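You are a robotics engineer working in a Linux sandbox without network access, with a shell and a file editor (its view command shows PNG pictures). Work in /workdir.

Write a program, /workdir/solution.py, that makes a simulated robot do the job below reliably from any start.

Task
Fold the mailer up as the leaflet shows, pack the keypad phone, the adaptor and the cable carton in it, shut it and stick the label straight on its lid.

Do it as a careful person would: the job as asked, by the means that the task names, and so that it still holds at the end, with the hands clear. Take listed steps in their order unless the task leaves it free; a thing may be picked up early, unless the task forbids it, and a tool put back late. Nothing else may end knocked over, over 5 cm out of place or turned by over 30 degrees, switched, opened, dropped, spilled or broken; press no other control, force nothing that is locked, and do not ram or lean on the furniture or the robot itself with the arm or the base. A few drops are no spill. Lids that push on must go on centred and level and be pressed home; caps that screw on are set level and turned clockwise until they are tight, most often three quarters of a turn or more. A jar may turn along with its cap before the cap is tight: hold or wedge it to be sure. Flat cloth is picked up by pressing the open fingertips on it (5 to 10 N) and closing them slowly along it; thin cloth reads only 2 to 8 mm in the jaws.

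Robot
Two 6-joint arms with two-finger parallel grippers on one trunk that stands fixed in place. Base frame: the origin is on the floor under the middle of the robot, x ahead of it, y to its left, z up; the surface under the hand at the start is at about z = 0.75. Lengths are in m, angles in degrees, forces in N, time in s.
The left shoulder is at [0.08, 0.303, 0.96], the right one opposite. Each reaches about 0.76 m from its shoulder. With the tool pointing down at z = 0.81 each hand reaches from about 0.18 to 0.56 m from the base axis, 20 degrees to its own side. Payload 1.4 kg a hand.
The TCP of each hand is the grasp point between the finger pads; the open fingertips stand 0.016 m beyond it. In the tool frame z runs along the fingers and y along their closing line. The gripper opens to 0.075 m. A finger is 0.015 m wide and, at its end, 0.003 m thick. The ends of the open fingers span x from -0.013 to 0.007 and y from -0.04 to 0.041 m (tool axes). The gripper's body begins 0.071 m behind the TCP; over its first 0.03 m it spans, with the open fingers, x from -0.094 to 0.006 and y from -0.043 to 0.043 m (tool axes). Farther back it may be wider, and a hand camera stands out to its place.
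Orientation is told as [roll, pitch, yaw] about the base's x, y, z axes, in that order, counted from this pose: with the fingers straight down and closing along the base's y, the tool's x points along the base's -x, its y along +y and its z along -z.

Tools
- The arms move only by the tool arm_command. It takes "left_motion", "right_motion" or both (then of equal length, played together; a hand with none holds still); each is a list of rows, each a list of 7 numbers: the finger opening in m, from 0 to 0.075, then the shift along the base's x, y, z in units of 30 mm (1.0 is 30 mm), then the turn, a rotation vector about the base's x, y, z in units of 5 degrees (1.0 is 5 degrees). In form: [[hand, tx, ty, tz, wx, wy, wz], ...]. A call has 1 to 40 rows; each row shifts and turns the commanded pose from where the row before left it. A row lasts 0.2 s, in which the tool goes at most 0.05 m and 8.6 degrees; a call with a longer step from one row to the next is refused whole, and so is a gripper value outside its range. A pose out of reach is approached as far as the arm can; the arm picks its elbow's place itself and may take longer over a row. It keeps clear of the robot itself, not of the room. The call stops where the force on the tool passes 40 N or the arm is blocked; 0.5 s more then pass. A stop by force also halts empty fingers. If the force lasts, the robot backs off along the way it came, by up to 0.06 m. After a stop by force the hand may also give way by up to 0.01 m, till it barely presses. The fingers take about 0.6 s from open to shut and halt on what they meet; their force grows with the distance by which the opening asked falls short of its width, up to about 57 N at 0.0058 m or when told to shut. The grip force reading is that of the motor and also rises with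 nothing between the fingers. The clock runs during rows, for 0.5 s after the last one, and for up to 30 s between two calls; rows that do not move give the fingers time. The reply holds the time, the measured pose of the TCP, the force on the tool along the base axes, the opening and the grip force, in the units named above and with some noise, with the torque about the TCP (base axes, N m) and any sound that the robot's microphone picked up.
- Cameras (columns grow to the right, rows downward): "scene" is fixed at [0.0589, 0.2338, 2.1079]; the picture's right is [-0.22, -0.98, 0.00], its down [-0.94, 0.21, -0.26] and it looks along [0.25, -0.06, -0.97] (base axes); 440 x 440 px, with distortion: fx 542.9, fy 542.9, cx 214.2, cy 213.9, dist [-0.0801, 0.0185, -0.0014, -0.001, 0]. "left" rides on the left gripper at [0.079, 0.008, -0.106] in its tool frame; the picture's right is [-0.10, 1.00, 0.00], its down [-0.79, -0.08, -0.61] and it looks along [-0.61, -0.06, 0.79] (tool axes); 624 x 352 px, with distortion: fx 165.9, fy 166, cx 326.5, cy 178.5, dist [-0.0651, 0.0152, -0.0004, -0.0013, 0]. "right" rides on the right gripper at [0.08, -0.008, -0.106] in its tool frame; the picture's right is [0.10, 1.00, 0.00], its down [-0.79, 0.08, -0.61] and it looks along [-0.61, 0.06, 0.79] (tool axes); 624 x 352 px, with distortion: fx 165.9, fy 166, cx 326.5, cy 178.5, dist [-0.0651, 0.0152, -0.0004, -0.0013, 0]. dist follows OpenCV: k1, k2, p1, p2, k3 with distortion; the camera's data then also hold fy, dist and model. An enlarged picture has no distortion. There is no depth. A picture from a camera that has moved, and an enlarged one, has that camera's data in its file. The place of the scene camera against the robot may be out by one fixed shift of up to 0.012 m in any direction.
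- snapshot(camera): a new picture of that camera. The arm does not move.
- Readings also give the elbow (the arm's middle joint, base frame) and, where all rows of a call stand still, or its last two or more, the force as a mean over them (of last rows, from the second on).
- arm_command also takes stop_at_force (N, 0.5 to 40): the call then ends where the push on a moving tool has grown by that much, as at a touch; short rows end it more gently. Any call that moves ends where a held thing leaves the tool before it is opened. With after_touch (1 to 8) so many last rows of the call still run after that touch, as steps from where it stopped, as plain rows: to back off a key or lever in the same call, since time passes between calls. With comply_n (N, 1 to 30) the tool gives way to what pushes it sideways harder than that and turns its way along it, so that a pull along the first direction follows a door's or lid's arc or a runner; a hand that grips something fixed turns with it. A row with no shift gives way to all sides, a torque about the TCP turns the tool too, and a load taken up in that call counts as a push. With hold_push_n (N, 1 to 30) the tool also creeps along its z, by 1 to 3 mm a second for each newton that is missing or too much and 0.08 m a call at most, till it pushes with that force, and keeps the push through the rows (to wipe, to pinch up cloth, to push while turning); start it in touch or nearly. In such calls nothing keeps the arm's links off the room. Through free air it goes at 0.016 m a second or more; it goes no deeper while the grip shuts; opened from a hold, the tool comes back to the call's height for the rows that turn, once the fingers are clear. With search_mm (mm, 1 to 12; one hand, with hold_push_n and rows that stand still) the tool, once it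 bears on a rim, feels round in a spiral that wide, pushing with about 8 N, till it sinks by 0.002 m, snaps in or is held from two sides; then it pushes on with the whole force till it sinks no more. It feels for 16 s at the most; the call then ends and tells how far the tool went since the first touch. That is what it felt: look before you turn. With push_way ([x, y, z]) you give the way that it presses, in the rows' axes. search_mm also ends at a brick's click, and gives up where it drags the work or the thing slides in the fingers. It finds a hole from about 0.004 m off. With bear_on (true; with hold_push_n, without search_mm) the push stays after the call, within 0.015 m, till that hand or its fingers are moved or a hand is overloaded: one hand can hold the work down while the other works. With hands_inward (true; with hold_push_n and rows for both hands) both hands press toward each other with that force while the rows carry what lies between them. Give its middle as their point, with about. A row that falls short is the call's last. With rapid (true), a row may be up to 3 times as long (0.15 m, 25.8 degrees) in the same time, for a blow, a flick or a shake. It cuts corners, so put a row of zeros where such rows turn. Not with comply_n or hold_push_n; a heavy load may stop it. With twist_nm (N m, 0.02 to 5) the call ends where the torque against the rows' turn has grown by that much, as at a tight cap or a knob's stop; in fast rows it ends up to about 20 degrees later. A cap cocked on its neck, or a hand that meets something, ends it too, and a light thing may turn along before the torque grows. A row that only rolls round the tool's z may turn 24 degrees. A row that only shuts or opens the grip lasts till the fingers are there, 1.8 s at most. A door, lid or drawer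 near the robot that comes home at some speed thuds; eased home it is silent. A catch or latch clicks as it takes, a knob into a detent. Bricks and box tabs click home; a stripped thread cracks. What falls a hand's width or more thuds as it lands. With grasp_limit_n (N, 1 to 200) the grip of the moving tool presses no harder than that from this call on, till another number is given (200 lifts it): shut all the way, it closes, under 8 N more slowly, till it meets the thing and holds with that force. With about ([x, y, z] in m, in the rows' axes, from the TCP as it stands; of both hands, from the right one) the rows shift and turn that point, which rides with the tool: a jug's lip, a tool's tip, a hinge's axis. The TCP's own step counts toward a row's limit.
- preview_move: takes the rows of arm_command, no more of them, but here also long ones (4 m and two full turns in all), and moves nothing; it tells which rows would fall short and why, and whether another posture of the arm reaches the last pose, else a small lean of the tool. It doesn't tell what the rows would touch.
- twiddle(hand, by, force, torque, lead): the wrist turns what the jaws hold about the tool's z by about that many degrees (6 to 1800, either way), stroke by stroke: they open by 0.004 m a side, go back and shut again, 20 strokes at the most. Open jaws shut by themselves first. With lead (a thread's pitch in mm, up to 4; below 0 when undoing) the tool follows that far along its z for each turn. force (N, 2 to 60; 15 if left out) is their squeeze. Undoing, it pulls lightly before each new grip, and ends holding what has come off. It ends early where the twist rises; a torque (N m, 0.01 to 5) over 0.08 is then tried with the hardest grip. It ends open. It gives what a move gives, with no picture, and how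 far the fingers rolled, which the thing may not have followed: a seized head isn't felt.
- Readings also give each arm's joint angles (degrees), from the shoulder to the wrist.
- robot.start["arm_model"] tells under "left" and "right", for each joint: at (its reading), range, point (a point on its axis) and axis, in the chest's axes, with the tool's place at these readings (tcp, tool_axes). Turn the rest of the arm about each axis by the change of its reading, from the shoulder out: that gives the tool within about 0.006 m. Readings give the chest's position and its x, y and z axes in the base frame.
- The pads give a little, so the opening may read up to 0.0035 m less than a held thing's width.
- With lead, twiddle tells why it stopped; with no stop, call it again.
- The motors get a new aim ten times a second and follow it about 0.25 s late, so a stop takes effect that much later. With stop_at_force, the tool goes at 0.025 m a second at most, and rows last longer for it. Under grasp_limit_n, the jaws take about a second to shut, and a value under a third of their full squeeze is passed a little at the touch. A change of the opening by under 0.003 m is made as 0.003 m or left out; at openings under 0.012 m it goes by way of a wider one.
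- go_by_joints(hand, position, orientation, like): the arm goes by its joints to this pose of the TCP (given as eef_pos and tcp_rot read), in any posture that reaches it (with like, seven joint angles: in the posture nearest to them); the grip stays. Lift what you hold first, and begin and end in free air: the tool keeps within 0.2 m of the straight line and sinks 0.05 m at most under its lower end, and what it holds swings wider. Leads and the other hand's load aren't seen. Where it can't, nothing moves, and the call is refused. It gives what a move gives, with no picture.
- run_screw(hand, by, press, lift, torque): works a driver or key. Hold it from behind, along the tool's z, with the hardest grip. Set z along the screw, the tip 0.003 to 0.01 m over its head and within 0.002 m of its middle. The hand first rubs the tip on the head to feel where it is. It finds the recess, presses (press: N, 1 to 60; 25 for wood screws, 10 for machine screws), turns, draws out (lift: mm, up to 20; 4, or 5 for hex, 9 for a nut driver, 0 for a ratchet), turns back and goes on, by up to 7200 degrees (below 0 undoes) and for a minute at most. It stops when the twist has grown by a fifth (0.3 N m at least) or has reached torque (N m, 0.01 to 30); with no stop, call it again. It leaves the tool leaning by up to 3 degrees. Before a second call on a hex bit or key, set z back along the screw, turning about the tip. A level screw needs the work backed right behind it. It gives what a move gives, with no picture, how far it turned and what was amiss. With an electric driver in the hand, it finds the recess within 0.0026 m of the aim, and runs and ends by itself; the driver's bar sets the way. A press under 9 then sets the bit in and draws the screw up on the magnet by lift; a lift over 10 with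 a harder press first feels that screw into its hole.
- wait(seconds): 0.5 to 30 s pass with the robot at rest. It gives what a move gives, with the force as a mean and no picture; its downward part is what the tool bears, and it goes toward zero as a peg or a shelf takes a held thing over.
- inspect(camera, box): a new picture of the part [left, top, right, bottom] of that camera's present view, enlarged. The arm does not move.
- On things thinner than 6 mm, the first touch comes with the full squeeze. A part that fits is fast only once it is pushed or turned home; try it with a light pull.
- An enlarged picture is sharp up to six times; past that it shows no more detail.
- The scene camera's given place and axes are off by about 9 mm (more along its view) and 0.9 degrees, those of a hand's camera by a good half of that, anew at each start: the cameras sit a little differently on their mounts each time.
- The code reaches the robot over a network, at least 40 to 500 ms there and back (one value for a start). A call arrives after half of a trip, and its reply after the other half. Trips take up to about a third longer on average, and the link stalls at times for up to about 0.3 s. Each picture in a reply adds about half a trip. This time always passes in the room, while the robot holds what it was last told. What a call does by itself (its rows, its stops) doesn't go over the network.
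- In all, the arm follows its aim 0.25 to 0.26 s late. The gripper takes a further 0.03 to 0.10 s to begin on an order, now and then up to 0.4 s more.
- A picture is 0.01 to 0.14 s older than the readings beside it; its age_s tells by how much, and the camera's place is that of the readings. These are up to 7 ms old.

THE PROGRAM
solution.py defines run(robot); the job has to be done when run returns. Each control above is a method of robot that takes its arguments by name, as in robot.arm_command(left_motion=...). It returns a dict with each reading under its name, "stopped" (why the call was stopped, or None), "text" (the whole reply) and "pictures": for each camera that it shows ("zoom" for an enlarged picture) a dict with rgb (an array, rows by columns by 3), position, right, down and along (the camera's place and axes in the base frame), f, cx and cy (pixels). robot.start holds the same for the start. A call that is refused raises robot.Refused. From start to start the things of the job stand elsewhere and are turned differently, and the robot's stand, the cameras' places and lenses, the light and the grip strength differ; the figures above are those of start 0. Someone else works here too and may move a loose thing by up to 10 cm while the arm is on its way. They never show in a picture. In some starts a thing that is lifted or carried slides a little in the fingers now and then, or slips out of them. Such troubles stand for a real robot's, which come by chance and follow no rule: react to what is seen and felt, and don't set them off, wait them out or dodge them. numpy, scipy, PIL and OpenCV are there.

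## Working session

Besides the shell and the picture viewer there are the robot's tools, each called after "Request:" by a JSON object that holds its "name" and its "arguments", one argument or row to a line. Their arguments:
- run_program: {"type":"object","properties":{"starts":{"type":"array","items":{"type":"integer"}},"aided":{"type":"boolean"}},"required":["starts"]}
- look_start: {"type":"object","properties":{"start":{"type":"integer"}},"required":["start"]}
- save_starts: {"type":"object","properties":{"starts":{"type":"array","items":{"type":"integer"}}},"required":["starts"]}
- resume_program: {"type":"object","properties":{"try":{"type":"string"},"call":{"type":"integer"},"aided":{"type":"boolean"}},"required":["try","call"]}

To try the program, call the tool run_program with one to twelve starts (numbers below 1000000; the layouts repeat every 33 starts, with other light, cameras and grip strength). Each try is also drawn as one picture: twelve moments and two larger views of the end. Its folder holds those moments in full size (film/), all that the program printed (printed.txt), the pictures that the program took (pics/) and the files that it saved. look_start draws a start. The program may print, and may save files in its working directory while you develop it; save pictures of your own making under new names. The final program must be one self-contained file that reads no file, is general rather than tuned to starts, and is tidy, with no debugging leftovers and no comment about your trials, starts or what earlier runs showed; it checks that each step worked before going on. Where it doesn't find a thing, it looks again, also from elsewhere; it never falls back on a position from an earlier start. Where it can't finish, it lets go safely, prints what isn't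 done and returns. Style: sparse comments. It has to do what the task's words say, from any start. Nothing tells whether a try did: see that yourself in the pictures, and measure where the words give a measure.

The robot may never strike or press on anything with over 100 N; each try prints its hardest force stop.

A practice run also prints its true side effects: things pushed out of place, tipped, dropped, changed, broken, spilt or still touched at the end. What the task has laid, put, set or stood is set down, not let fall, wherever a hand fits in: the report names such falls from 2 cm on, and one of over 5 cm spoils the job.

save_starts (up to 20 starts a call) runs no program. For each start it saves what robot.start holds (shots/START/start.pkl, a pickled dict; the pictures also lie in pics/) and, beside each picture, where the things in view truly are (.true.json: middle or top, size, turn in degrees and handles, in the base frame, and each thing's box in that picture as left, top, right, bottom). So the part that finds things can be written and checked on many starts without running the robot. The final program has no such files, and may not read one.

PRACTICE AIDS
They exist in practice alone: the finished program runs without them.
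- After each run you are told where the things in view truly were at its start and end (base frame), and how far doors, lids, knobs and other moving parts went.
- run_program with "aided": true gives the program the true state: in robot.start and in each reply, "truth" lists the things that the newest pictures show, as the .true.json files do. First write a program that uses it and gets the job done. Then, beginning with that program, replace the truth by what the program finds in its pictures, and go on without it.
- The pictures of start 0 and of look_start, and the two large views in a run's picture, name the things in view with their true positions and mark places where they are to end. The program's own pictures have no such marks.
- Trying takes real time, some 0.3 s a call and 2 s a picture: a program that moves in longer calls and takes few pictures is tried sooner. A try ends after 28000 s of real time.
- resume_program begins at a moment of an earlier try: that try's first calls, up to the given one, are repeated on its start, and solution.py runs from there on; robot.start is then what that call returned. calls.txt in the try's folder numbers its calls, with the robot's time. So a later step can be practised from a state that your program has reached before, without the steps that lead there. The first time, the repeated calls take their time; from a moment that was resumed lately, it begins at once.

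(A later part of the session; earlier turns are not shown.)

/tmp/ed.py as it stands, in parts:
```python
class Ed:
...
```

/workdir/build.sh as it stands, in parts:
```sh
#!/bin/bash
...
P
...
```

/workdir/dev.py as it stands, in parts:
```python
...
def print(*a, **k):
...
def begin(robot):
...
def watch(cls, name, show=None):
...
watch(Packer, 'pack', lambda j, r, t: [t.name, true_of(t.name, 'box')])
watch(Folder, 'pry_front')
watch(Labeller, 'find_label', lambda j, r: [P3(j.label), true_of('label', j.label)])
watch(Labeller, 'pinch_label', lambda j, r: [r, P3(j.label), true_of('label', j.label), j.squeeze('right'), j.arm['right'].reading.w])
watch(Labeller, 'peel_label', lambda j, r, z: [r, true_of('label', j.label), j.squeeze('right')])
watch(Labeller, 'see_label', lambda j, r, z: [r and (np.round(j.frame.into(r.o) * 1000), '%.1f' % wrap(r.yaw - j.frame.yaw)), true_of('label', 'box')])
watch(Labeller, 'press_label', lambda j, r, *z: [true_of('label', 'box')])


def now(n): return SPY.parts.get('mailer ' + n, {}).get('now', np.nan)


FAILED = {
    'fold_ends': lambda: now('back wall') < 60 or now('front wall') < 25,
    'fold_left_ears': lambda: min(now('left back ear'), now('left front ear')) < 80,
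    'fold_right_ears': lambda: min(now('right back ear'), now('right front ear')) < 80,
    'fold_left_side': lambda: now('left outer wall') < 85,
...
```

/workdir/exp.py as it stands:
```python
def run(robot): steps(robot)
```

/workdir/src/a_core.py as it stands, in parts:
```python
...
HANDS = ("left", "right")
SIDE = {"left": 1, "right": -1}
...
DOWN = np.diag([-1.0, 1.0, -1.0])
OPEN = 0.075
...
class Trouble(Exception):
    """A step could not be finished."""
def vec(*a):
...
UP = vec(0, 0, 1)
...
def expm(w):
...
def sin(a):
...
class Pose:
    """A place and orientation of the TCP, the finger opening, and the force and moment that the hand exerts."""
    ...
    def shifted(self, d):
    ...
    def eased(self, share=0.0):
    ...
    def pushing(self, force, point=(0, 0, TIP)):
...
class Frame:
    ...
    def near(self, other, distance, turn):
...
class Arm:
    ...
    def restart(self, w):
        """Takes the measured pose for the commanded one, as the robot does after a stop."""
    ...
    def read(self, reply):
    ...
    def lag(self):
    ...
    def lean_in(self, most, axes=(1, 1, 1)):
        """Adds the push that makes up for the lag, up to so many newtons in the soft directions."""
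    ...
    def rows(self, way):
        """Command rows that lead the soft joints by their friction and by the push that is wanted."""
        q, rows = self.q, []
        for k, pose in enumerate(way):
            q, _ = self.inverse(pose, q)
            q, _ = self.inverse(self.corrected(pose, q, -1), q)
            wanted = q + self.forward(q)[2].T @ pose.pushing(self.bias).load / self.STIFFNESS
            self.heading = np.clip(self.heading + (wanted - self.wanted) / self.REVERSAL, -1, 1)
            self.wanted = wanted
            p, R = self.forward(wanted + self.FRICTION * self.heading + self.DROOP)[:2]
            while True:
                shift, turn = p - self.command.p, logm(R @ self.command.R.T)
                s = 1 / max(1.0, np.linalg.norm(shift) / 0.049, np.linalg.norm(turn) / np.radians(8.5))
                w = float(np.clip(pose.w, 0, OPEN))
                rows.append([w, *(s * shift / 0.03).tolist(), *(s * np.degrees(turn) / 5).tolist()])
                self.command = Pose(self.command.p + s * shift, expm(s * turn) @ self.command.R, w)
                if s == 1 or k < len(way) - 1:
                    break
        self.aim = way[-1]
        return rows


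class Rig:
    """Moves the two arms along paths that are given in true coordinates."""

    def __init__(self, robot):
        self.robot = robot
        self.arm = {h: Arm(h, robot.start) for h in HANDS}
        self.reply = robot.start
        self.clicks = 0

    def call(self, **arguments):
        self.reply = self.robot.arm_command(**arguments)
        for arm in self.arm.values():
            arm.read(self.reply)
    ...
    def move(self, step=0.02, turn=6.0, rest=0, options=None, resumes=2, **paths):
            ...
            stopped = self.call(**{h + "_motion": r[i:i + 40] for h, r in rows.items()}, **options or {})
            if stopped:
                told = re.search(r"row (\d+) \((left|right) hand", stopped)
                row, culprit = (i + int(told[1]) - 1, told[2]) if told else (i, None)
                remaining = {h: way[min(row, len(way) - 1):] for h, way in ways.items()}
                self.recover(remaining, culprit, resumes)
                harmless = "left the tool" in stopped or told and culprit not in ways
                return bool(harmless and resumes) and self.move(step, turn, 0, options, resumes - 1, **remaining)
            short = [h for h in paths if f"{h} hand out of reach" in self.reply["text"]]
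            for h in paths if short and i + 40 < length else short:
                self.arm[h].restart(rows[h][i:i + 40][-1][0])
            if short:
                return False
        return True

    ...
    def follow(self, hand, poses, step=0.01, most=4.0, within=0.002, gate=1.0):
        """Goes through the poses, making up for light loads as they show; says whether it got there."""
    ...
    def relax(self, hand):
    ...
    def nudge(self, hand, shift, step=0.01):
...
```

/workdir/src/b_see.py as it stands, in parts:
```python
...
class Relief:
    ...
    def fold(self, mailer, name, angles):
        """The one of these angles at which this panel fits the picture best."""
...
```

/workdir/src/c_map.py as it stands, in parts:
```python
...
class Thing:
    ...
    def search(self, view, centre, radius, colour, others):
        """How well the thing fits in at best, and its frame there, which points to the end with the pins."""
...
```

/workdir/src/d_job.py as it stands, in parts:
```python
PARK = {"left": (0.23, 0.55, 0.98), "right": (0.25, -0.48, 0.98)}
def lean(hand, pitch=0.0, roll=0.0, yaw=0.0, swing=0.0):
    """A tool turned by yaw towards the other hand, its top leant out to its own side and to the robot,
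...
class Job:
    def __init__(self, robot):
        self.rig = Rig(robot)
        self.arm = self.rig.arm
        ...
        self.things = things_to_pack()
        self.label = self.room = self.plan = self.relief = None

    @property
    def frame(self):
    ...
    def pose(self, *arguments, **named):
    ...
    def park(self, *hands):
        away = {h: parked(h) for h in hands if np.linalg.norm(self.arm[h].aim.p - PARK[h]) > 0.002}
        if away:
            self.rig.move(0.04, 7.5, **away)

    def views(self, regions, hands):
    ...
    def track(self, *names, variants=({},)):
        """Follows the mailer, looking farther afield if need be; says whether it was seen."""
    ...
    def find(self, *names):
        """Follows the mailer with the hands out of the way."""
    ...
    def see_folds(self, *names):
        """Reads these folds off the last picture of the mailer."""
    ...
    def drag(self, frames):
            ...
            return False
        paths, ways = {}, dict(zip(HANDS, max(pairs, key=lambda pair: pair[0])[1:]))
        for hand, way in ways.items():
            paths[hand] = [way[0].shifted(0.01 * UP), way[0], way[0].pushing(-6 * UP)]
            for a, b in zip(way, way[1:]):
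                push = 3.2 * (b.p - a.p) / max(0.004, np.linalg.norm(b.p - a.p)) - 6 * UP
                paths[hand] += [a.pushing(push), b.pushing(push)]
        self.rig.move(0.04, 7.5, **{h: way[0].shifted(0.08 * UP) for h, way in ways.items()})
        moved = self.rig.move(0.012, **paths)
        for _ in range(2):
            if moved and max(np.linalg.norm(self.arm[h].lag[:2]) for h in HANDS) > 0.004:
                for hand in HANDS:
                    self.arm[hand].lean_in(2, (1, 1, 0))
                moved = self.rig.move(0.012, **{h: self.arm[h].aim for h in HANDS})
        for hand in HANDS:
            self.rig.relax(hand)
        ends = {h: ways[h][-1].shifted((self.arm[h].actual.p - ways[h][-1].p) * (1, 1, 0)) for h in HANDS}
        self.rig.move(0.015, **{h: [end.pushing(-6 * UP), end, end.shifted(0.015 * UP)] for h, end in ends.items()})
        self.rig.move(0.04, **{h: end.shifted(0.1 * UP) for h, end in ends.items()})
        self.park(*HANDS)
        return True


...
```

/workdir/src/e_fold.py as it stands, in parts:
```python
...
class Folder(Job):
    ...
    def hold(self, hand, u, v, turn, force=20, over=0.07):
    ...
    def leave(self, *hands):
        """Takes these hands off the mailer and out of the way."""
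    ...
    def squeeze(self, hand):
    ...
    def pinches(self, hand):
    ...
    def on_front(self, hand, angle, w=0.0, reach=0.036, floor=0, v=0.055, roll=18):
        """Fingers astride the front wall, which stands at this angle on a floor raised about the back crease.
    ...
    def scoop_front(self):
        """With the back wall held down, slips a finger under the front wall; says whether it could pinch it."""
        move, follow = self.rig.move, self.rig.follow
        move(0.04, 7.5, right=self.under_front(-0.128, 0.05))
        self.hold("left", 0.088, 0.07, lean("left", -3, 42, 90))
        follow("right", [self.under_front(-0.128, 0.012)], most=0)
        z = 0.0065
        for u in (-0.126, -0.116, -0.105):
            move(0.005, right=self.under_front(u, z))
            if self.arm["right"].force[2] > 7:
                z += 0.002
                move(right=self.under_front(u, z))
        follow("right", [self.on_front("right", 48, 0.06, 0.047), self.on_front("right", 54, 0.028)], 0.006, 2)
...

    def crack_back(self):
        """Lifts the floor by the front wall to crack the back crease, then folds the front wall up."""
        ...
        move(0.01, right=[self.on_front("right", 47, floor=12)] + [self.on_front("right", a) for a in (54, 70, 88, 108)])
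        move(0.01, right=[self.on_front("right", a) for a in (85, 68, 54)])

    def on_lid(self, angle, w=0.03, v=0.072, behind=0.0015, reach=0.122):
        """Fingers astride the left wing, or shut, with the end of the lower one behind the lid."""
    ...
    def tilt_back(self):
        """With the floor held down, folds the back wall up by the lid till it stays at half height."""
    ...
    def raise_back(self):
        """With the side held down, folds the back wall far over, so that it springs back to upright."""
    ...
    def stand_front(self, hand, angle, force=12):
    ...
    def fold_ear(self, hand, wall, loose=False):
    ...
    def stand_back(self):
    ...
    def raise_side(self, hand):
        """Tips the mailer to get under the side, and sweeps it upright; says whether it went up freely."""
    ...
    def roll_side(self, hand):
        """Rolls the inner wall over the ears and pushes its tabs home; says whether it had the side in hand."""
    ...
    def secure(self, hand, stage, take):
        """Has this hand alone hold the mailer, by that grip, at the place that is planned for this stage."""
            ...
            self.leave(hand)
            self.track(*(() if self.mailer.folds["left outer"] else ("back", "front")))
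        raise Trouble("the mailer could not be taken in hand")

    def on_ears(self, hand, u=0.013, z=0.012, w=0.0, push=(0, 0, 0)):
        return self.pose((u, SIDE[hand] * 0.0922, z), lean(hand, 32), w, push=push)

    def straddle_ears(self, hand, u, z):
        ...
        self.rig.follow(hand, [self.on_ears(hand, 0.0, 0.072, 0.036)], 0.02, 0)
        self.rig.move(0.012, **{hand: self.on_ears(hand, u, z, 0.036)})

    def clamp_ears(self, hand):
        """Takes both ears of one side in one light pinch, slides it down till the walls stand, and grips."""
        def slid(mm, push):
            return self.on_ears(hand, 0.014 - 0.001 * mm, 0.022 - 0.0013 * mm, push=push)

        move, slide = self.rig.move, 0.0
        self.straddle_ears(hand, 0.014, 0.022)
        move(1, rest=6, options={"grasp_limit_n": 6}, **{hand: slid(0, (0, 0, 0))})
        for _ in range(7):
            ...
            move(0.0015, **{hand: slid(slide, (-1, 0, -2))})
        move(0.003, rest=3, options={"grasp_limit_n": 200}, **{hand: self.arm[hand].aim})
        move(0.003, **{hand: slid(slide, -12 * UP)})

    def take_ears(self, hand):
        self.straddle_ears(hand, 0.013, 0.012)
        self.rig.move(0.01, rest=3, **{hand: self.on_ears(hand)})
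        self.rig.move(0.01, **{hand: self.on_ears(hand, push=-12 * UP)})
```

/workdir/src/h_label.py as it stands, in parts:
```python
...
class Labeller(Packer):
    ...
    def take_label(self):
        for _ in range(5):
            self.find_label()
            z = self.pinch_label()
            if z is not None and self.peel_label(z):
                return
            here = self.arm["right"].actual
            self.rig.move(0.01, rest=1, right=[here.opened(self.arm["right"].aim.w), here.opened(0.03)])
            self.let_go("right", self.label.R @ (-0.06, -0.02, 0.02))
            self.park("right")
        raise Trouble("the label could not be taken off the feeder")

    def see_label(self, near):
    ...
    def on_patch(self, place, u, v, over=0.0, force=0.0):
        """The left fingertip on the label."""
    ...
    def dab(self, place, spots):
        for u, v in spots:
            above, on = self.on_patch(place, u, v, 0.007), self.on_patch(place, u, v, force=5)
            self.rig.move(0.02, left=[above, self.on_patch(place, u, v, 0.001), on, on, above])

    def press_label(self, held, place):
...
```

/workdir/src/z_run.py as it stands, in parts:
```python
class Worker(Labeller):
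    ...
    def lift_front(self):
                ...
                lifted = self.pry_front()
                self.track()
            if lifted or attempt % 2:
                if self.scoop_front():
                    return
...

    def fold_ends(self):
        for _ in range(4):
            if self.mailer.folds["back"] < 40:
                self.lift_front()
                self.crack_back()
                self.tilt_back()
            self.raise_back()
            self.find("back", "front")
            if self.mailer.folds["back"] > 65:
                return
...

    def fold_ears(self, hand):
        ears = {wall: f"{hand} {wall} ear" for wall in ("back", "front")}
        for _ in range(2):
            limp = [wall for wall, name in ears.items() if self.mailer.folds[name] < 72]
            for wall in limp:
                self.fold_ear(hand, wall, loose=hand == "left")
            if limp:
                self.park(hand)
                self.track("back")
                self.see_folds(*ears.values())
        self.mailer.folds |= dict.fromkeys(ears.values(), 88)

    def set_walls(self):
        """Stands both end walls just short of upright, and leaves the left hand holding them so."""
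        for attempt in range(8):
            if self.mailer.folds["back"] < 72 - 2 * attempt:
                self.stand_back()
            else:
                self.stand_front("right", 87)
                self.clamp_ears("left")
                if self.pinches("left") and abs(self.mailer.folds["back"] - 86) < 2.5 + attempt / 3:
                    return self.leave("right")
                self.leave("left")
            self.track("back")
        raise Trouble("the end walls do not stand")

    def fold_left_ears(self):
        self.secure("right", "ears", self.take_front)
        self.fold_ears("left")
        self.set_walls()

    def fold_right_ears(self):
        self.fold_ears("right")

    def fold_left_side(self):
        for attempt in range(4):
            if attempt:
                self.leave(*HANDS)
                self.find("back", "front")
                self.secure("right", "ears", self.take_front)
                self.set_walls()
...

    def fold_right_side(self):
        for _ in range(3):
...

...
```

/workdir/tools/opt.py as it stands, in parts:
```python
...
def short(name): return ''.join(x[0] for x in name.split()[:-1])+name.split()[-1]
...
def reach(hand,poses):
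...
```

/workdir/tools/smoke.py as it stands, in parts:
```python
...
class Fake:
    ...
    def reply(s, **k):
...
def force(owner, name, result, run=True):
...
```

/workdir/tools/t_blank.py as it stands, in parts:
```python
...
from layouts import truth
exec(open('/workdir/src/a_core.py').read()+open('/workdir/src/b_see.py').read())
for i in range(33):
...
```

```bash
cd /workdir; cp -r src /tmp/src_091; cat > /tmp/e1.py <<'EOF'
exec(open('/workdir/tools/ed.py').read())
r=Ed('src/a_core.py')
r('''            short = [h for h in paths if f"{h} hand out of reach" in self.reply["text"]]
            for h in paths if short and i + 40 < length else short:
                self.arm[h].restart(rows[h][i:i + 40][-1][0])
            if short:
                return False
''','''            short = re.search(r"(left|right) hand out of reach.*?row (\\d+).*?(?:short by ([\\d.]+) m|$)", self.reply["text"], re.M)
            if short:
                done = i + int(short[2])
                for h, way in ways.items():
                    self.arm[h].take_back(rows[h][done - 1:], float(short[3] or 0) * (h == short[1]), way[min(done, len(way)) - 1])
                return False
''')
r('''        self.aim = way[-1]
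        return rows
''','''        self.aim = way[-1]
        return rows

    def take_back(self, rows, short, aim):
        """Of these rows only the first was played, and it fell short by so much."""
        steps = np.array(rows)[:, 1:] * np.repeat((0.03, np.radians(5)), 3)
        steps[0] *= min(1, short / max(np.linalg.norm(steps[0, :3]), 1e-6))
        for step in steps[::-1]:
            self.command = Pose(self.command.p - step[:3], expm(-step[3:]) @ self.command.R, aim.w)
        self.aim = aim

    def rejoin(self):
        """In free air, corrects the record of the commanded pose by how far the arm lies from its aim."""
        actual = self.actual
        self.command = Pose(self.command.p + actual.p - self.aim.p, actual.R @ self.aim.R.T @ self.command.R, self.command.w)
''')

r=Ed('src/d_job.py')
r('''        self.label = self.room = self.plan = self.relief = None
''','''        self.label = self.room = self.plan = self.relief = None
        self.ear_shift = dict.fromkeys(HANDS, 0.0)
''')
r('''        if away:
            self.rig.move(0.04, 7.5, **away)
''','''        if away and self.rig.move(0.04, 7.5, **away):
            for arm in (self.arm[h] for h in away):
                if np.linalg.norm(arm.lag) > 0.011 and not arm.bias.any():
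                    arm.rejoin()
''')
r('''        paths, ways = {}, dict(zip(HANDS, max(pairs, key=lambda pair: pair[0])[1:]))
        for hand, way in ways.items():
            paths[hand] = [way[0].shifted(0.01 * UP), way[0], way[0].pushing(-6 * UP)]
            for a, b in zip(way, way[1:]):
                push = 3.2 * (b.p - a.p) / max(0.004, np.linalg.norm(b.p - a.p)) - 6 * UP
                paths[hand] += [a.pushing(push), b.pushing(push)]
        self.rig.move(0.04, 7.5, **{h: way[0].shifted(0.08 * UP) for h, way in ways.items()})
        moved = self.rig.move(0.012, **paths)
        for _ in range(2):
            if moved and max(np.linalg.norm(self.arm[h].lag[:2]) for h in HANDS) > 0.004:
                for hand in HANDS:
                    self.arm[hand].lean_in(2, (1, 1, 0))
                moved = self.rig.move(0.012, **{h: self.arm[h].aim for h in HANDS})
        for hand in HANDS:
            self.rig.relax(hand)
        ends = {h: ways[h][-1].shifted((self.arm[h].actual.p - ways[h][-1].p) * (1, 1, 0)) for h in HANDS}
        self.rig.move(0.015, **{h: [end.pushing(-6 * UP), end, end.shifted(0.015 * UP)] for h, end in ends.items()})
        self.rig.move(0.04, **{h: end.shifted(0.1 * UP) for h, end in ends.items()})
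''','''        ways, move = dict(zip(HANDS, max(pairs, key=lambda pair: pair[0])[1:])), self.rig.move
        move(0.04, 7.5, **{h: way[0].shifted(0.08 * UP) for h, way in ways.items()})
        moved = move(0.012, **{h: [way[0].shifted(0.01 * UP), way[0], way[0].pushing(-6 * UP)] for h, way in ways.items()})
        for k in range(1, len(frames)):
            for _ in range(3):
                light = [h for h in HANDS if moved and self.arm[h].force[2] < 3]
                for hand in light:
                    ways[hand] = [pose.shifted(-0.003 * UP) for pose in ways[hand]]
                    moved &= self.rig.nudge(hand, -0.003 * UP)
            pulls = {h: 3.2 * (way[k].p - way[k - 1].p) / max(0.004, np.linalg.norm(way[k].p - way[k - 1].p)) for h, way in ways.items()}
            moved = moved and move(0.012, **{h: [pose.pushing(pulls[h] - 6 * UP) for pose in way[k - 1:k + 1]] for h, way in ways.items()})
        for _ in range(2):
            if moved and max(np.linalg.norm(self.arm[h].lag[:2]) for h in HANDS) > 0.004:
                for hand in HANDS:
                    self.arm[hand].lean_in(2, (1, 1, 0))
                moved = move(0.012, **{h: self.arm[h].aim for h in HANDS})
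        for hand in HANDS:
            self.rig.relax(hand)
        ends = {h: arm.aim.eased().shifted(-arm.lag * (1, 1, 0)) for h, arm in self.arm.items()}
        move(0.015, **{h: [end.pushing(-6 * UP), end, end.shifted(0.015 * UP)] for h, end in ends.items()})
        move(0.04, **{h: end.shifted(0.1 * UP) for h, end in ends.items()})
''')

r=Ed('src/e_fold.py')
r('''        move(0.01, right=[self.on_front("right", a) for a in (85, 68, 54)])
''','''        move(0.01, right=[self.on_front("right", a) for a in (85, 68, 54)])
        self.mailer.folds["back"] = 23
''')
r('''        move, follow = self.rig.move, self.rig.follow
        outside = self.on_lid(21, 0.05, 0.148, 0.012)
        move(0.04, 7.5, left=outside.shifted(0.07 * UP))
        move(0.012, left=[outside, self.on_lid(21, 0.05, 0.115, 0.024), self.on_lid(28, 0.045, 0.09, 0.025)])
        move(0.008, right=[self.on_front("right", 54, 0.03), self.on_front("right", 57, 0.07, 0.045)])
        away = self.on_front("right", 57, 0.07, 0.074)
        move(0.03, right=[away, away.shifted(0.06 * UP)])
        self.hold("right", -0.03, -0.06, lean("right", 24, 33, 90), 14, 0.11)
        move(0.012, left=self.on_lid(32, 0.045, 0.075, 0.015))
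''','''        move, follow, pinched = self.rig.move, self.rig.follow, self.pinches("right")
        hold_floor = functools.partial(self.hold, "right", -0.03, -0.06, lean("right", 24, 33, 90), 14, 0.11)
        if not pinched:
            hold_floor()
        self.track("back")
        low = np.clip(self.mailer.folds["back"] - 3, 8, 24)
        behind = min(0.024, 0.122 * sin(low) - 0.007)
        outside = self.on_lid(low, 0.05, 0.148, min(0.012, behind))
        move(0.04, 7.5, left=outside.shifted(0.07 * UP))
        move(0.012, left=[outside, self.on_lid(low, 0.05, 0.115, behind), self.on_lid(low + 7, 0.045, 0.09, 0.025)])
        if pinched:
            move(0.008, right=[self.on_front("right", 54, 0.03), self.on_front("right", 57, 0.07, 0.045)])
            away = self.on_front("right", 57, 0.07, 0.074)
            move(0.03, right=[away, away.shifted(0.06 * UP)])
            hold_floor()
        move(0.012, left=self.on_lid(32, 0.045, 0.075, 0.015))
''')
r('''            self.track(*(() if self.mailer.folds["left outer"] else ("back", "front")))
''','''            self.track(*(() if self.mailer.folds["left outer"] else ("back", "front")))
''')
r('''        self.track()
        return self.pinches(hand) and self.frame.near(frame, 0.025, 8)
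''','''        self.track(*(() if self.mailer.folds["left outer"] else ("back",)))
        return self.pinches(hand) and self.frame.near(frame, 0.025, 8)
''')
r('''    def on_ears(self, hand, u=0.013, z=0.012, w=0.0, push=(0, 0, 0)):
        return self.pose((u, SIDE[hand] * 0.0922, z), lean(hand, 32), w, push=push)
''','''    def on_ears(self, hand, u=0.0065, z=0.012, w=0.0, push=(0, 0, 0)):
        return self.pose((u + self.ear_shift[hand], SIDE[hand] * 0.0922, z), lean(hand, 32), w, push=push)
''')
r('''        self.rig.move(0.012, **{hand: self.on_ears(hand, u, z, 0.036)})
''','''        self.rig.follow(hand, [self.on_ears(hand, u, z, 0.036)], 0.012, 0, 0.0025)
''')
r('''            return self.on_ears(hand, 0.014 - 0.001 * mm, 0.022 - 0.0013 * mm, push=push)

        move, slide = self.rig.move, 0.0
        self.straddle_ears(hand, 0.014, 0.022)
''','''            return self.on_ears(hand, 0.012 - 0.001 * mm, 0.022 - 0.0013 * mm, push=push)

        move, slide = self.rig.move, 0.0
        self.straddle_ears(hand, 0.012, 0.022)
''')
r('''        move(0.003, rest=3, options={"grasp_limit_n": 200}, **{hand: self.arm[hand].aim})
        move(0.003, **{hand: slid(slide, -12 * UP)})

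    def take_ears(self, hand):
        self.straddle_ears(hand, 0.013, 0.012)
''','''        for limit in (200, 45, 200):
            move(0.003, rest=3, options={"grasp_limit_n": limit}, **{hand: self.arm[hand].aim})
            if self.squeeze(hand) > 35 and limit == 200:
                break
        move(0.003, **{hand: slid(slide, -min(12, 0.35 * self.squeeze(hand)) * UP)})

    def front_stands(self, hand):
        """Whether the last picture shows the front wall still held up by the ears in this hand."""
        stands = self.relief.fold(self.mailer, "front", (49, 86)) > 60
        if not stands:
            self.mailer.folds["front"] = 49
            self.ear_shift[hand] = max(-0.005, self.ear_shift[hand] - 0.003)
        return stands

    def walls_stand(self, hand, within):
        if not self.front_stands(hand):
            return False
        if self.mailer.folds["back"] < 80:
            self.ear_shift[hand] = min(0.005, self.ear_shift[hand] + 0.003)
        return abs(self.mailer.folds["back"] - 86) < within

    def take_ears(self, hand):
        self.straddle_ears(hand, 0.0065, 0.012)
''')

r=Ed('src/z_run.py')
r('''        for _ in range(4):
            if self.mailer.folds["back"] < 40:
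                self.lift_front()
                self.crack_back()
                self.tilt_back()
            self.raise_back()
            self.find("back", "front")
''','''        for _ in range(5):
            if self.mailer.folds["back"] < 14:
                self.lift_front()
                self.crack_back()
            if self.mailer.folds["back"] < 38:
                self.tilt_back()
                self.track("back")
            if self.mailer.folds["back"] >= 38:
                self.raise_back()
            self.find("back", "front")
''')
s=open('src/z_run.py').read()
a=s.index('    def fold_ears(self, hand):'); b=s.index('    def fold_right_side(self):')
s=s[:a]+'''    def fold_ears(self, hand):
        """Folds the two ears of one side in; says whether the front wall stayed up meanwhile."""
        ears = {wall: f"{hand} {wall} ear" for wall in ("back", "front")}
        for _ in range(2):
            self.see_folds(*(name for name in ears.values() if self.mailer.folds[name]))
            limp = [wall for wall, name in ears.items() if self.mailer.folds[name] < 72]
            for wall in limp:
                self.fold_ear(hand, wall, loose=hand == "left")
            if limp:
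                self.park(hand)
                self.track("back")
                if not (self.pinches("right") or self.front_stands("left")):
                    return False
        self.mailer.folds |= dict.fromkeys(ears.values(), 88)
        return True

    def set_walls(self):
        """Stands both end walls just short of upright, and leaves the left hand holding them so."""
        for attempt in range(8):
            if not self.pinches("right"):
                self.leave(*HANDS)
                self.find("back", "front")
                self.secure("right", "ears", self.take_front)
            if self.mailer.folds["back"] < 72 - 2 * attempt:
                self.stand_back()
            else:
                self.stand_front("right", 87)
                self.clamp_ears("left")
                if self.pinches("left") and abs(self.mailer.folds["back"] - 86) < 2.5 + attempt / 3:
                    self.leave("right")
                    self.track("back")
                    if self.walls_stand("left", 3.2 + attempt / 3):
                        return
                self.leave("left")
            if self.pinches("right"):
                self.track("back")
        raise Trouble("the end walls do not stand")

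    def fold_left_ears(self):
        self.secure("right", "ears", self.take_front)
        self.fold_ears("left")

    def fold_right_ears(self):
        for _ in range(4):
            self.set_walls()
            if self.fold_ears("right"):
                return
        raise Trouble("the front wall does not stay up")

    def fold_left_side(self):
        for attempt in range(5):
            if attempt:
                self.leave(*HANDS)
                self.fold_right_ears()
            self.secure("right", "left", self.take_ears)
            if self.walls_stand("right", 3.5 + attempt / 2) and self.raise_side("left") and self.roll_side("left"):
                return
        raise Trouble("the left side could not be rolled in")

'''+s[b:]
open('src/z_run.py','w').write(s)

r=Ed('src/h_label.py')
r('''            self.rig.move(0.02, left=[above, self.on_patch(place, u, v, 0.001), on, on, above])
''','''            self.rig.move(0.02, left=[above, self.on_patch(place, u, v, 0.001), on.eased(0.5), on, on, above])
            self.arm["left"].lean_in(1.5, (1, 1, 0))
''')
r('''above, on = self.on_patch(place, u, v, 0.007), self.on_patch(place, u, v, force=5)''','''above, on = self.on_patch(place, u, v, 0.009), self.on_patch(place, u, v, force=5)''')

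r=Ed('dev.py')
r('''watch(Folder, 'pry_front')
''','''watch(Folder, 'pry_front')
watch(Folder, 'front_stands', lambda j, r, h: [r, now('front wall'), j.ear_shift])
watch(Arm, 'rejoin', lambda a, r: [a.name])
_park = Job.park
PARKED = []


def _parked(self, *hands):
    away = [h for h in hands if np.linalg.norm(self.arm[h].aim.p - PARK[h]) > 0.002]
    _park(self, *hands)
    if away: print('   ~park', *('%s%s' % (h[0], np.round(self.arm[h].lag * 1000).astype(int)) for h in away))


Job.park = _parked
''')
EOF
python3 /tmp/e1.py; cat tools/smoke.py | head -60
```

```text
"""Runs solution.py (dev build) against a kinematic fake robot: catches Python errors only."""
import sys, os, pickle, copy, time, builtins
import numpy as np
from scipy.spatial.transform import Rotation as Rot
os.makedirs('/tmp/smoke', exist_ok=True); os.chdir('/tmp/smoke')
G = {'__name__': 'solution'}
exec(compile(open('/workdir/solution.py').read(), 'solution.py', 'exec'), G)
RUN = '/workdir/runs/' + (sys.argv[1] if len(sys.argv) > 1 else '087_start131'); N = int(RUN.split('start')[1]) % 33
START = pickle.load(open('/workdir/shots/%d/start.pkl' % N, 'rb'))
import json, glob, cv2
def load(f): return json.load(open(f[:-4] + '.json')) | {'rgb': cv2.imread(f)[..., ::-1].copy()}
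START['pictures']['scene'] = load(sorted(glob.glob(RUN + '/pics/*_scene.png'))[1])
class Fake:
    class Refused(Exception): pass
    def __init__(s):
        s.start = dict(START); s.t = 0.0
        s.truth = json.load(open(glob.glob('/workdir/shots/%d/pics/*scene.true.json' % N)[0]))
        s.truth = s.truth if isinstance(s.truth, list) else list(s.truth.values())[0]
        s.start['truth'] = s.truth
        s.arm = {h: G['Arm'](h, START) for h in G['HANDS']}
        s.pose = {h: copy.deepcopy(a.reading) for h, a in s.arm.items()}; s.first = dict(s.pose); s.rows = 0; s.calls = 0; s.pics = 0
    def reply(s, **k):
        r = dict(clock=s.t, stopped=None, text='clock: 0\nheard: click, click' if s.clicking else 'clock: 0', pictures={}, truth=s.truth)
        for h, a in s.arm.items():
            p = s.pose[h]; a.q, miss = a.inverse(p, a.q)
            r[h + '_eef_pos'] = p.p.tolist(); r[h + '_tcp_rot'] = Rot.from_matrix(p.R @ G['DOWN']).as_euler('xyz', degrees=True).tolist()
            r[h + '_width'] = max(p.w, s.width); q = np.zeros(7); q[a.JOINTS] = np.degrees(a.q); r[h + '_joint angles'] = q.tolist()
            r[h + '_contact_force'] = [0, 0, 0]; r[h + '_grasp_force'] = 20.0; r[h + '_torque'] = [0, 0, 0]
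        return r | k
    clicking = False; width = 0.003
    def arm_command(s, **k):
        s.calls += 1; n = set()
        s.clicking = k.get('grasp_limit_n') == 8
        for h in s.arm:
            rows = k.get(h + '_motion')
            if rows is None: continue
            json.dumps(rows, allow_nan=False); assert 1 <= len(rows) <= 40; n.add(len(rows))
            for w, *d in rows:
                d = np.array(d); assert 0 <= w <= .075 and np.linalg.norm(d[:3]) * .03 <= .05 and np.linalg.norm(d[3:]) * 5 <= 8.6
                p = s.pose[h]; s.pose[h] = G['Pose'](p.p + .03 * d[:3], G['expm'](np.radians(5 * d[3:])) @ p.R, w)
                s.arm[h].q, _ = s.arm[h].inverse(s.pose[h], s.arm[h].q)
        assert len(n) == 1; s.rows += max(n); s.t += .2 * max(n) + .8
        return s.reply()
    def preview_move(s, **k): return dict(text='ok', stopped=None)
    def wait(s, seconds): s.t += seconds; return s.reply()
    def pic(s, camera):
        p = dict(START['pictures'][camera])
        if camera in s.arm:
            a, b = s.first[camera], s.pose[camera]; T = b.R @ a.R.T
            p['position'] = b.p + T @ (np.array(p['position']) - a.p)
            for k in ('right', 'down', 'along'): p[k] = T @ np.array(p[k])
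        return p
    def snapshot(s, camera): s.pics += 1; s.t += .5; return s.reply(pictures={camera: s.pic(camera)})
    def inspect(s, camera, box):
        s.pics += 1; s.t += .5; p = s.pic(camera); l, t, r, b = box; H, W = p['rgb'].shape[:2]
        assert 0 <= l < r <= W and 0 <= t < b <= H, box
        k = max(H, W) / max(r - l, b - t)
        p['rgb'] = cv2.resize(p['rgb'][t:b, l:r], None, fx=k, fy=k); p['f'] *= k; p['fy'] = p.get('fy', p['f'] / k) * k
        p['cx'] = (p['cx'] - l + .5) * k - .5; p['cy'] = (p['cy'] - t + .5) * k - .5
        return s.reply(pictures={'zoom': p})
```

```bash
cd /workdir; grep -rh "out of reach, app" runs/*/log.txt runs/*/printed.txt 2>/dev/null | sed -e 's/^.*hand out of reach/X/' -e 's/[0-9][0-9.]*/N/g' | cut -c1-250 | sort | uniq -c | sort -rn | head; grep -rh "fall short" runs/*/log.txt runs/*/printed.txt 2>/dev/null | sed -e 's/[0-9][0-9.]*/N/g' | cut -c1-250 | sort | uniq -c | sort -rn | head -5; ./build.sh && python3 tools/smoke.py 2>&1 | tail -20
```

```text
     53 X, approached as far as the arm can: row N (row N: the arm would meet the robot's body; short by N m and N degrees)
      5 X, approached as far as the arm can: row N (row N: the arm would meet the other arm; short by N m and N degrees)
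      2 X, approached as far as the arm can: row N (row N: the arm can't take that pose from this posture; short by N m and N degrees)
      1 X, approached as far as the arm can': "row N (row N: the arm would meet the robot's body; short by N m and N degrees)", "right joints allow a turn about the tool's z of": [N, N], 'chest position': [-N, -N, N], 'chest axes': [[N, N, N], [N, N, N], [N,
      3 right hand would fall short: row N (row N: the arm would meet the robot's body; short by N m and N degrees; no clear posture reaches the last pose from here)
      3 left hand would fall short: row N (row N: the arm would meet the robot's body; short by N m and N degrees; no clear posture reaches the last pose from here)
      2 -N -N N N N [ N  N N -N N -N] right hand would fall short: row N (row N: the arm would meet the robot's body; short by N m and N degrees; no clear posture reaches the last pose from here; it does with the tool turned by [-N
      2 -N -N N N N [ N  N N -N N -N] right hand would fall short: row N (row N: the arm would meet the robot's body; short by N m and N degrees; no clear posture reaches the last pose from here)
      2 -N -N N N N [ N  N N  N N  -N] right hand would fall short: row N (row N: the arm would meet the robot's body; short by N m and N degrees; no clear posture reaches the last pose from here)
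#### survey call 21 t=32 real 2
#### make_room call 21 t=32 real 4
#### place_blank call 85 t=118 real 7
#### fold_ends call 157 t=250 real 12
#### fold_left_ears call 190 t=310 real 14
#### fold_right_ears call 235 t=387 real 17
#### fold_left_side call 274 t=447 real 19
#### fold_right_side call 309 t=506 real 20
#### pack_all call 427 t=668 real 30
#### fold_flaps call 498 t=790 real 33
#### shut call 519 t=822 real 36
#### stick_label call 595 t=954 real 38
all steps
calls 507 rows 2557 pics 73 sim t 954 real 38
```

```bash
cd /workdir; cp exp.py /tmp/exp_steps.py; cat > exp.py <<'EOF'
def run(robot):
    j = begin(robot); rig = j.rig
    j.park(*HANDS)
    def show(t):
        print(t, *('%s lag%s cmd-read%s' % (h[0], np.round(j.arm[h].lag * 1000, 1), np.round((j.arm[h].command.p - j.arm[h].reading.p) * 1000, 1)) for h in HANDS), 'clock', rig.reply['clock'])
    P = lambda x, y, z, s=1: Pose(vec(x, y, z), lean('right' if y < 0 else 'left', 30, 0, 0) @ DOWN, OPEN)
    for k in range(3):
        rig.move(0.04, 7.5, right=P(0.36, -0.1, 0.87)); show('before')
        print(rig.move(0.015, right=[P(0.22, -0.1, 0.84), P(0.36, -0.1, 0.9)])); show('short')
        rig.move(0.02, right=P(0.36, -0.1, 0.87)); show('after')
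    for k in range(2):
        rig.move(0.04, 7.5, right=P(0.36, -0.1, 0.87), left=P(0.4, 0.25, 0.9)); show('before')
        print(rig.move(0.015, right=[P(0.22, -0.1, 0.84), P(0.36, -0.1, 0.9)], left=[P(0.4, 0.25, 1.0), P(0.4, 0.3, 1.0)])); show('short')
        rig.move(0.02, right=P(0.36, -0.1, 0.87), left=P(0.4, 0.25, 0.9)); show('after')
    j.park(*HANDS); show('park')
EOF
./build.sh
```

```text
(no output)
```

Request:
{"name": "run_program", "arguments": {
  "starts": [0],
  "aided": true
}}

```text
start 0: the program ran to its end; ended at 48 s after 17 calls; force stops 0; side effects: none; picture: runs/092_start0/film.png
truly, at the start (base frame, m): mailer middle [0.418, 0.101, 0.751], turned -94.0 degrees; keypad phone middle [0.325, 0.451, 0.758], turned -173.0 degrees; mailer inside top [0.422, 0.101, 0.753], turned -94.0 degrees; adaptor middle [0.433, 0.417, 0.761], turned -119.0 degrees; cable carton middle [0.59, 0.314, 0.759], turned 108.0 degrees; label middle [0.53, -0.126, 0.825], turned -81.0 degrees; mailer right front ear middle [0.326, -0.009, 0.751], turned to -0.0 degrees (shut 90.0, open 0.0); mailer left front ear middle [0.342, 0.223, 0.751], turned to -0.0 degrees (shut 90.0, open 0.0); mailer right outer wall middle [0.409, -0.026, 0.751], turned to -0.0 degrees (shut 90.0, open 0.0); mailer front wall middle [0.333, 0.107, 0.751], turned to 0.0 degrees (shut 90.0, open 0.0); mailer right wall top middle [0.407, -0.061, 0.751], turned to 0.0 degrees (shut 90.0, open 0.0); mailer left inner wall middle [0.431, 0.298, 0.751], turned to 0.0 degrees (shut 90.0, open 0.0); mailer right inner wall middle [0.405, -0.095, 0.751], turned to 0.0 degrees (shut 90.0, open 0.0); mailer left wall top middle [0.429, 0.263, 0.751], turned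 to 0.0 degrees (shut 90.0, open 0.0); mailer left outer wall middle [0.426, 0.229, 0.751], turned to -0.0 degrees (shut 90.0, open 0.0); green lead middle [0.353, 0.551, 0.752]
truly, at the end (base frame, m): mailer middle [0.418, 0.101, 0.751], turned -94.0 degrees; keypad phone middle [0.325, 0.451, 0.758], turned -173.0 degrees; mailer inside top [0.422, 0.101, 0.753], turned -94.0 degrees; adaptor middle [0.433, 0.417, 0.761], turned -119.0 degrees; cable carton middle [0.59, 0.314, 0.759], turned 108.0 degrees; label middle [0.53, -0.126, 0.825], turned -81.0 degrees; green lead middle [0.353, 0.551, 0.752]; blue lead middle [0.353, 0.663, 0.752]; green plug middle [0.462, 0.575, 0.756], turned -90.0 degrees; green plug middle [0.462, 0.527, 0.756], turned -90.0 degrees; blue plug middle [0.461, 0.639, 0.755], turned -90.0 degrees; blue plug middle [0.46, 0.687, 0.754], turned -90.0 degrees; yellow plug middle [0.464, 0.749, 0.755], turned -90.0 degrees; mailer left inner wall middle [0.431, 0.298, 0.751], turned to 0.0 degrees (shut 90.0, open 0.0); mailer left front ear middle [0.342, 0.223, 0.751], turned to -0.0 degrees (shut 90.0, open 0.0); mailer left wall top middle [0.429, 0.263, 0.751], turned to 0.0 degrees (shut 90.0, open 0.0)
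truly, parts that move: mailer right front ear turns from 90 (shut) to 0 (open) degrees: -0 at the start, -0 to -0 on the way, -0 at the end; mailer left front ear turns from 90 (shut) to 0 (open) degrees: -0 at the start, -0 to -0 on the way, -0 at the end; mailer right outer wall turns from 90 (shut) to 0 (open) degrees: -0 at the start, -0 to -0 on the way, -0 at the end; mailer front wall turns from 90 (shut) to 0 (open) degrees: 0 at the start, 0 to 0 on the way, 0 at the end; mailer right wall top turns from 90 (shut) to 0 (open) degrees: 0 at the start, 0 to 0 on the way, 0 at the end; mailer left inner wall turns from 90 (shut) to 0 (open) degrees: 0 at the start, 0 to 0 on the way, 0 at the end; mailer right inner wall turns from 90 (shut) to 0 (open) degrees: 0 at the start, 0 to 0 on the way, 0 at the end; mailer left wall top turns from 90 (shut) to 0 (open) degrees: 0 at the start, 0 to 0 on the way, 0 at the end
```

```bash
cd /workdir; cut -c1-200 runs/092_start0/log.txt | grep -v "^[0-9]* run+"; cp /tmp/exp_steps.py exp.py; cat exp.py
```

```text
   ~park l[-2 -1  1] r[ 3  0 -1]
before l lag[-1.9 -1.2  0.6] cmd-read[-1.2 -0.1  0.3] r lag[ 1.9 -0.4 -0.6] cmd-read[ 5.7  3.1 -0.3] clock 6.2
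True
short l lag[-2.  -1.4  0.5] cmd-read[-1.3 -0.3  0.2] r lag[0.2 0.8 0.1] cmd-read[ 1.5  1.3 -0.7] clock 11.2
after l lag[-1.8 -1.4  0.6] cmd-read[-1.1 -0.3  0.3] r lag[1.4 0.8 0.3] cmd-read[ 0.4 -0.4 -5.1] clock 12.4
before l lag[-1.8 -1.4  0.6] cmd-read[-1.1 -0.3  0.3] r lag[1.4 0.7 0.4] cmd-read[ 0.4 -0.5 -5. ] clock 13.4
True
short l lag[-1.9 -1.6  0.5] cmd-read[-1.2 -0.5  0.2] r lag[-0.6  0.7  0.1] cmd-read[ 0.7  1.3 -0.8] clock 18.4
after l lag[-1.9 -1.6  0.4] cmd-read[-1.2 -0.5  0.1] r lag[-1.3  0.1  1.6] cmd-read[-2.3 -1.1 -3.8] clock 19.6
before l lag[-1.9 -1.6  0.4] cmd-read[-1.2 -0.5  0.1] r lag[-1.2  0.1  1.7] cmd-read[-2.2 -1.1 -3.7] clock 20.5
True
short l lag[-2.  -1.9  0.4] cmd-read[-1.3 -0.7  0.1] r lag[ 1.7 -0.3  1. ] cmd-read[3.  0.2 0.2] clock 25.6
after l lag[-2.  -1.9  0.3] cmd-read[-1.3 -0.7 -0. ] r lag[2.2 0.4 1.5] cmd-read[ 1.2 -0.9 -3.9] clock 26.8
before l lag[-0.9  0.1  0.5] cmd-read[-1.9 -0.  -4.6] r lag[2.1 0.3 2.4] cmd-read[ 1.1 -1.  -3. ] clock 29.4
True
short l lag[-0.1 -0.5 -1.6] cmd-read[-1.7 -0.3  1. ] r lag[-0.3 -0.6  1.6] cmd-read[ 1.  -0.1  0.7] clock 34.5
after l lag[ 1.  -2.   2.2] cmd-read[-0.  -2.1 -2.8] r lag[-0.5  0.1  2.2] cmd-read[-1.5 -1.1 -3.2] clock 36.5
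before l lag[ 1.1 -1.9  2.2] cmd-read[ 0.1 -2.1 -2.8] r lag[-0.4  0.2  2.2] cmd-read[-1.4 -1.  -3.2] clock 37.4
True
short l lag[-0.5 -0.4 -2.2] cmd-read[-2.1 -0.1  0.4] r lag[-0.6  1.3  1.8] cmd-read[0.6 1.8 0.9] clock 42.6
after l lag[ 2.3 -0.6 -0.4] cmd-read[ 1.3 -0.8 -5.4] r lag[1.5 0.5 0.8] cmd-read[ 0.5 -0.7 -4.6] clock 44.8
   ~park l[ 2 -1  1] r[-1  0  3]
park l lag[ 1.8 -0.7  0.7] cmd-read[0.9 1.6 0.6] r lag[-0.9  0.2  3.1] cmd-read[-1.2 -2.2  3.4] clock 47.9
def run(robot): steps(robot)
```

```bash
cd /workdir; cat > exp.py <<'EOF'
def run(robot):
    j = begin(robot); rig = j.rig
    j.park(*HANDS)
    def show(t):
        print(t, *('%s %s lag%s cmd-read%s' % (h[0], np.round(j.arm[h].actual.p * 1000), np.round(j.arm[h].lag * 1000, 1), np.round((j.arm[h].command.p - j.arm[h].reading.p) * 1000, 1)) for h in HANDS), 'clock', rig.reply['clock'])
    P = lambda x, y, z, s=1: Pose(vec(x, y, z), lean('right' if y < 0 else 'left', 45, 0, 0) @ DOWN, OPEN)
    for k in range(3):
        rig.move(0.04, 7.5, right=P(0.38, -0.07, 0.85)); show('before')
        print(rig.move(0.015, right=[P(0.2, -0.07, 0.81), P(0.38, -0.07, 0.9)])); show('short')
        rig.move(0.02, right=P(0.38, -0.07, 0.85)); show('after')
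    for k in range(2):
        rig.move(0.04, 7.5, right=P(0.38, -0.07, 0.85), left=P(0.45, 0.25, 0.9)); show('before')
        print(rig.move(0.015, right=[P(0.2, -0.07, 0.81), P(0.38, -0.07, 0.9)], left=[P(0.45, 0.25, 1.0), P(0.45, 0.3, 1.0)])); show('short')
        rig.move(0.02, right=P(0.38, -0.07, 0.85), left=P(0.45, 0.25, 0.9)); show('after')
    j.park(*HANDS); show('park')
EOF
./build.sh
```

```text
(no output)
```

Request:
{"name": "run_program", "arguments": {
  "starts": [0]
}}

```text
start 0: the program ran to its end; ended at 33 s after 17 calls; force stops 0; side effects: none; picture: runs/093_start0/film.png
truly, at the start (base frame, m): mailer middle [0.418, 0.101, 0.751], turned -94.0 degrees; keypad phone middle [0.325, 0.451, 0.758], turned -173.0 degrees; mailer inside top [0.422, 0.101, 0.753], turned -94.0 degrees; adaptor middle [0.433, 0.417, 0.761], turned -119.0 degrees; cable carton middle [0.59, 0.314, 0.759], turned 108.0 degrees; label middle [0.53, -0.126, 0.825], turned -81.0 degrees; mailer right front ear middle [0.326, -0.009, 0.751], turned to -0.0 degrees (shut 90.0, open 0.0); mailer left front ear middle [0.342, 0.223, 0.751], turned to -0.0 degrees (shut 90.0, open 0.0); mailer right outer wall middle [0.409, -0.026, 0.751], turned to -0.0 degrees (shut 90.0, open 0.0); mailer front wall middle [0.333, 0.107, 0.751], turned to 0.0 degrees (shut 90.0, open 0.0); mailer right wall top middle [0.407, -0.061, 0.751], turned to 0.0 degrees (shut 90.0, open 0.0); mailer left inner wall middle [0.431, 0.298, 0.751], turned to 0.0 degrees (shut 90.0, open 0.0); mailer right inner wall middle [0.405, -0.095, 0.751], turned to 0.0 degrees (shut 90.0, open 0.0); mailer left wall top middle [0.429, 0.263, 0.751], turned to 0.0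 degrees (shut 90.0, open 0.0); mailer left outer wall middle [0.426, 0.229, 0.751], turned to -0.0 degrees (shut 90.0, open 0.0); green lead middle [0.353, 0.551, 0.752]
truly, at the end (base frame, m): mailer middle [0.418, 0.101, 0.751], turned -94.0 degrees; keypad phone middle [0.325, 0.451, 0.758], turned -173.0 degrees; mailer inside top [0.422, 0.101, 0.753], turned -94.0 degrees; adaptor middle [0.433, 0.417, 0.761], turned -119.0 degrees; cable carton middle [0.59, 0.314, 0.759], turned 108.0 degrees; label middle [0.53, -0.126, 0.825], turned -81.0 degrees; green lead middle [0.353, 0.551, 0.752]; blue lead middle [0.353, 0.663, 0.752]; green plug middle [0.462, 0.575, 0.756], turned -90.0 degrees; green plug middle [0.462, 0.527, 0.756], turned -90.0 degrees; blue plug middle [0.461, 0.639, 0.755], turned -90.0 degrees; blue plug middle [0.46, 0.687, 0.754], turned -90.0 degrees; yellow plug middle [0.464, 0.749, 0.755], turned -90.0 degrees; mailer left inner wall middle [0.431, 0.298, 0.751], turned to 0.0 degrees (shut 90.0, open 0.0); mailer left front ear middle [0.342, 0.223, 0.751], turned to -0.0 degrees (shut 90.0, open 0.0); mailer left wall top middle [0.429, 0.263, 0.751], turned to 0.0 degrees (shut 90.0, open 0.0)
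truly, parts that move: mailer right front ear turns from 90 (shut) to 0 (open) degrees: -0 at the start, -0 to -0 on the way, -0 at the end; mailer left front ear turns from 90 (shut) to 0 (open) degrees: -0 at the start, -0 to -0 on the way, -0 at the end; mailer right outer wall turns from 90 (shut) to 0 (open) degrees: -0 at the start, -0 to -0 on the way, -0 at the end; mailer front wall turns from 90 (shut) to 0 (open) degrees: 0 at the start, 0 to 0 on the way, 0 at the end; mailer right wall top turns from 90 (shut) to 0 (open) degrees: 0 at the start, 0 to 0 on the way, 0 at the end; mailer left inner wall turns from 90 (shut) to 0 (open) degrees: 0 at the start, 0 to 0 on the way, 0 at the end; mailer right inner wall turns from 90 (shut) to 0 (open) degrees: 0 at the start, 0 to 0 on the way, 0 at the end; mailer left wall top turns from 90 (shut) to 0 (open) degrees: 0 at the start, 0 to 0 on the way, 0 at the end
```

```bash
cd /workdir; cut -c1-220 runs/093_start0/log.txt | grep -v "^[0-9]* run+"; cp /tmp/exp_steps.py exp.py
```

```text
   ~park l[-2  0  1] r[ 3  0 -1]
before l [232. 550. 979.] lag[-1.7 -0.3  0.9] cmd-read[-1.   0.9  0.6] r [379. -72. 848.] lag[1.3 1.8 1.9] cmd-read[4.4 5.4 2.2] clock 6.4
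  [3] >> right hand out of reach, approached as far as the arm can: row 5 (row 5: the arm would meet the robot's body; short by 0.012 m and 0.0 degrees)
False
short l [232. 550. 979.] lag[-1.7 -0.4  0.8] cmd-read[-1.   0.8  0.5] r [321. -68. 838.] lag[-10.6  -1.6  -3.1] cmd-read[-0.6 -1.9  2.1] clock 8.3
after l [232. 550. 979.] lag[-1.8 -0.5  0.8] cmd-read[-1.1  0.7  0.5] r [378. -71. 849.] lag[2.  0.5 1.5] cmd-read[4.  1.9 0.1] clock 9.9
before l [232. 550. 979.] lag[-1.8 -0.5  0.8] cmd-read[-1.1  0.7  0.5] r [378. -71. 849.] lag[1.9 0.6 1.4] cmd-read[3.9 2.  0. ] clock 10.8
  [6] >> right hand out of reach, approached as far as the arm can: row 5 (row 5: the arm would meet the robot's body; short by 0.012 m and 0.0 degrees)
False
short l [232. 551. 979.] lag[-1.6 -0.6  0.9] cmd-read[-0.9  0.6  0.6] r [322. -67. 838.] lag[-11.6  -3.4  -3.2] cmd-read[-1.5 -3.6  2.1] clock 12.7
after l [232. 551. 979.] lag[-1.6 -0.6  0.9] cmd-read[-0.9  0.6  0.6] r [381. -69. 850.] lag[-0.8 -1.5 -0.4] cmd-read[ 1.3 -0.1 -1.8] clock 14.3
before l [232. 551. 979.] lag[-1.6 -0.6  0.9] cmd-read[-0.9  0.6  0.6] r [381. -69. 851.] lag[-1.2 -1.1 -0.6] cmd-read[ 0.9  0.3 -2. ] clock 15.2
  [9] >> right hand out of reach, approached as far as the arm can: row 5 (row 5: the arm would meet the robot's body; short by 0.01 m and 0.0 degrees)
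False
short l [232. 551. 979.] lag[-1.7 -0.7  0.8] cmd-read[-1.   0.5  0.5] r [321. -69. 839.] lag[-10.6  -1.5  -4.5] cmd-read[-2.4 -1.9  0.2] clock 17.1
after l [232. 551. 979.] lag[-1.7 -0.8  0.8] cmd-read[-1.   0.4  0.5] r [382. -67. 851.] lag[-1.7 -3.  -0.9] cmd-read[ 0.4 -1.6 -2.3] clock 18.7
before l [450. 250. 898.] lag[0.4 0.  2.2] cmd-read[-0.8 -0.4 -3.4] r [382. -67. 851.] lag[-1.9 -2.9 -1.1] cmd-read[ 0.2 -1.5 -2.5] clock 21.5
  [12] >> right hand out of reach, approached as far as the arm can: row 5 (row 5: the arm would meet the robot's body; short by 0.014 m and 0.0 degrees)
False
short l [451. 249. 940.] lag[-1.2  0.9 -1.7] cmd-read[0.9 0.2 7. ] r [322. -70. 839.] lag[-11.    0.2  -4. ] cmd-read[1.  0.1 1.7] clock 23.4
after l [449. 249. 899.] lag[0.6 0.9 0.9] cmd-read[-0.5  0.6 -4.7] r [379. -70. 850.] lag[ 0.8 -0.4  0. ] cmd-read[ 2.9  1.  -1.3] clock 25.0
before l [449. 249. 899.] lag[0.6 0.7 0.9] cmd-read[-0.5  0.4 -4.7] r [380. -69. 850.] lag[ 0.3 -0.6 -0.4] cmd-read[ 2.4  0.8 -1.8] clock 26.0
  [15] >> right hand out of reach, approached as far as the arm can: row 5 (row 5: the arm would meet the robot's body; short by 0.012 m and 0.0 degrees)
False
short l [451. 250. 941.] lag[-1.2  0.4 -2.1] cmd-read[ 1.  -0.3  6.6] r [322. -71. 839.] lag[-11.6   0.8  -4.2] cmd-read[-1.5  0.6  1.1] clock 28.0
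after l [449. 249. 900.] lag[ 1.4  1.  -0.4] cmd-read[ 0.3  0.7 -6. ] r [380. -68. 853.] lag[ 0.1 -2.3 -3.1] cmd-read[ 2.2 -0.8 -4.5] clock 29.6
   ~park l[1 1 0] r[-2  4  2]
park l [229. 549. 980.] lag[ 1.1  1.2 -0.4] cmd-read[ 0.2  3.5 -0.5] r [ 252. -484.  978.] lag[-2.2  4.   1.7] cmd-read[-2.5  1.6  1.9] clock 32.9
```

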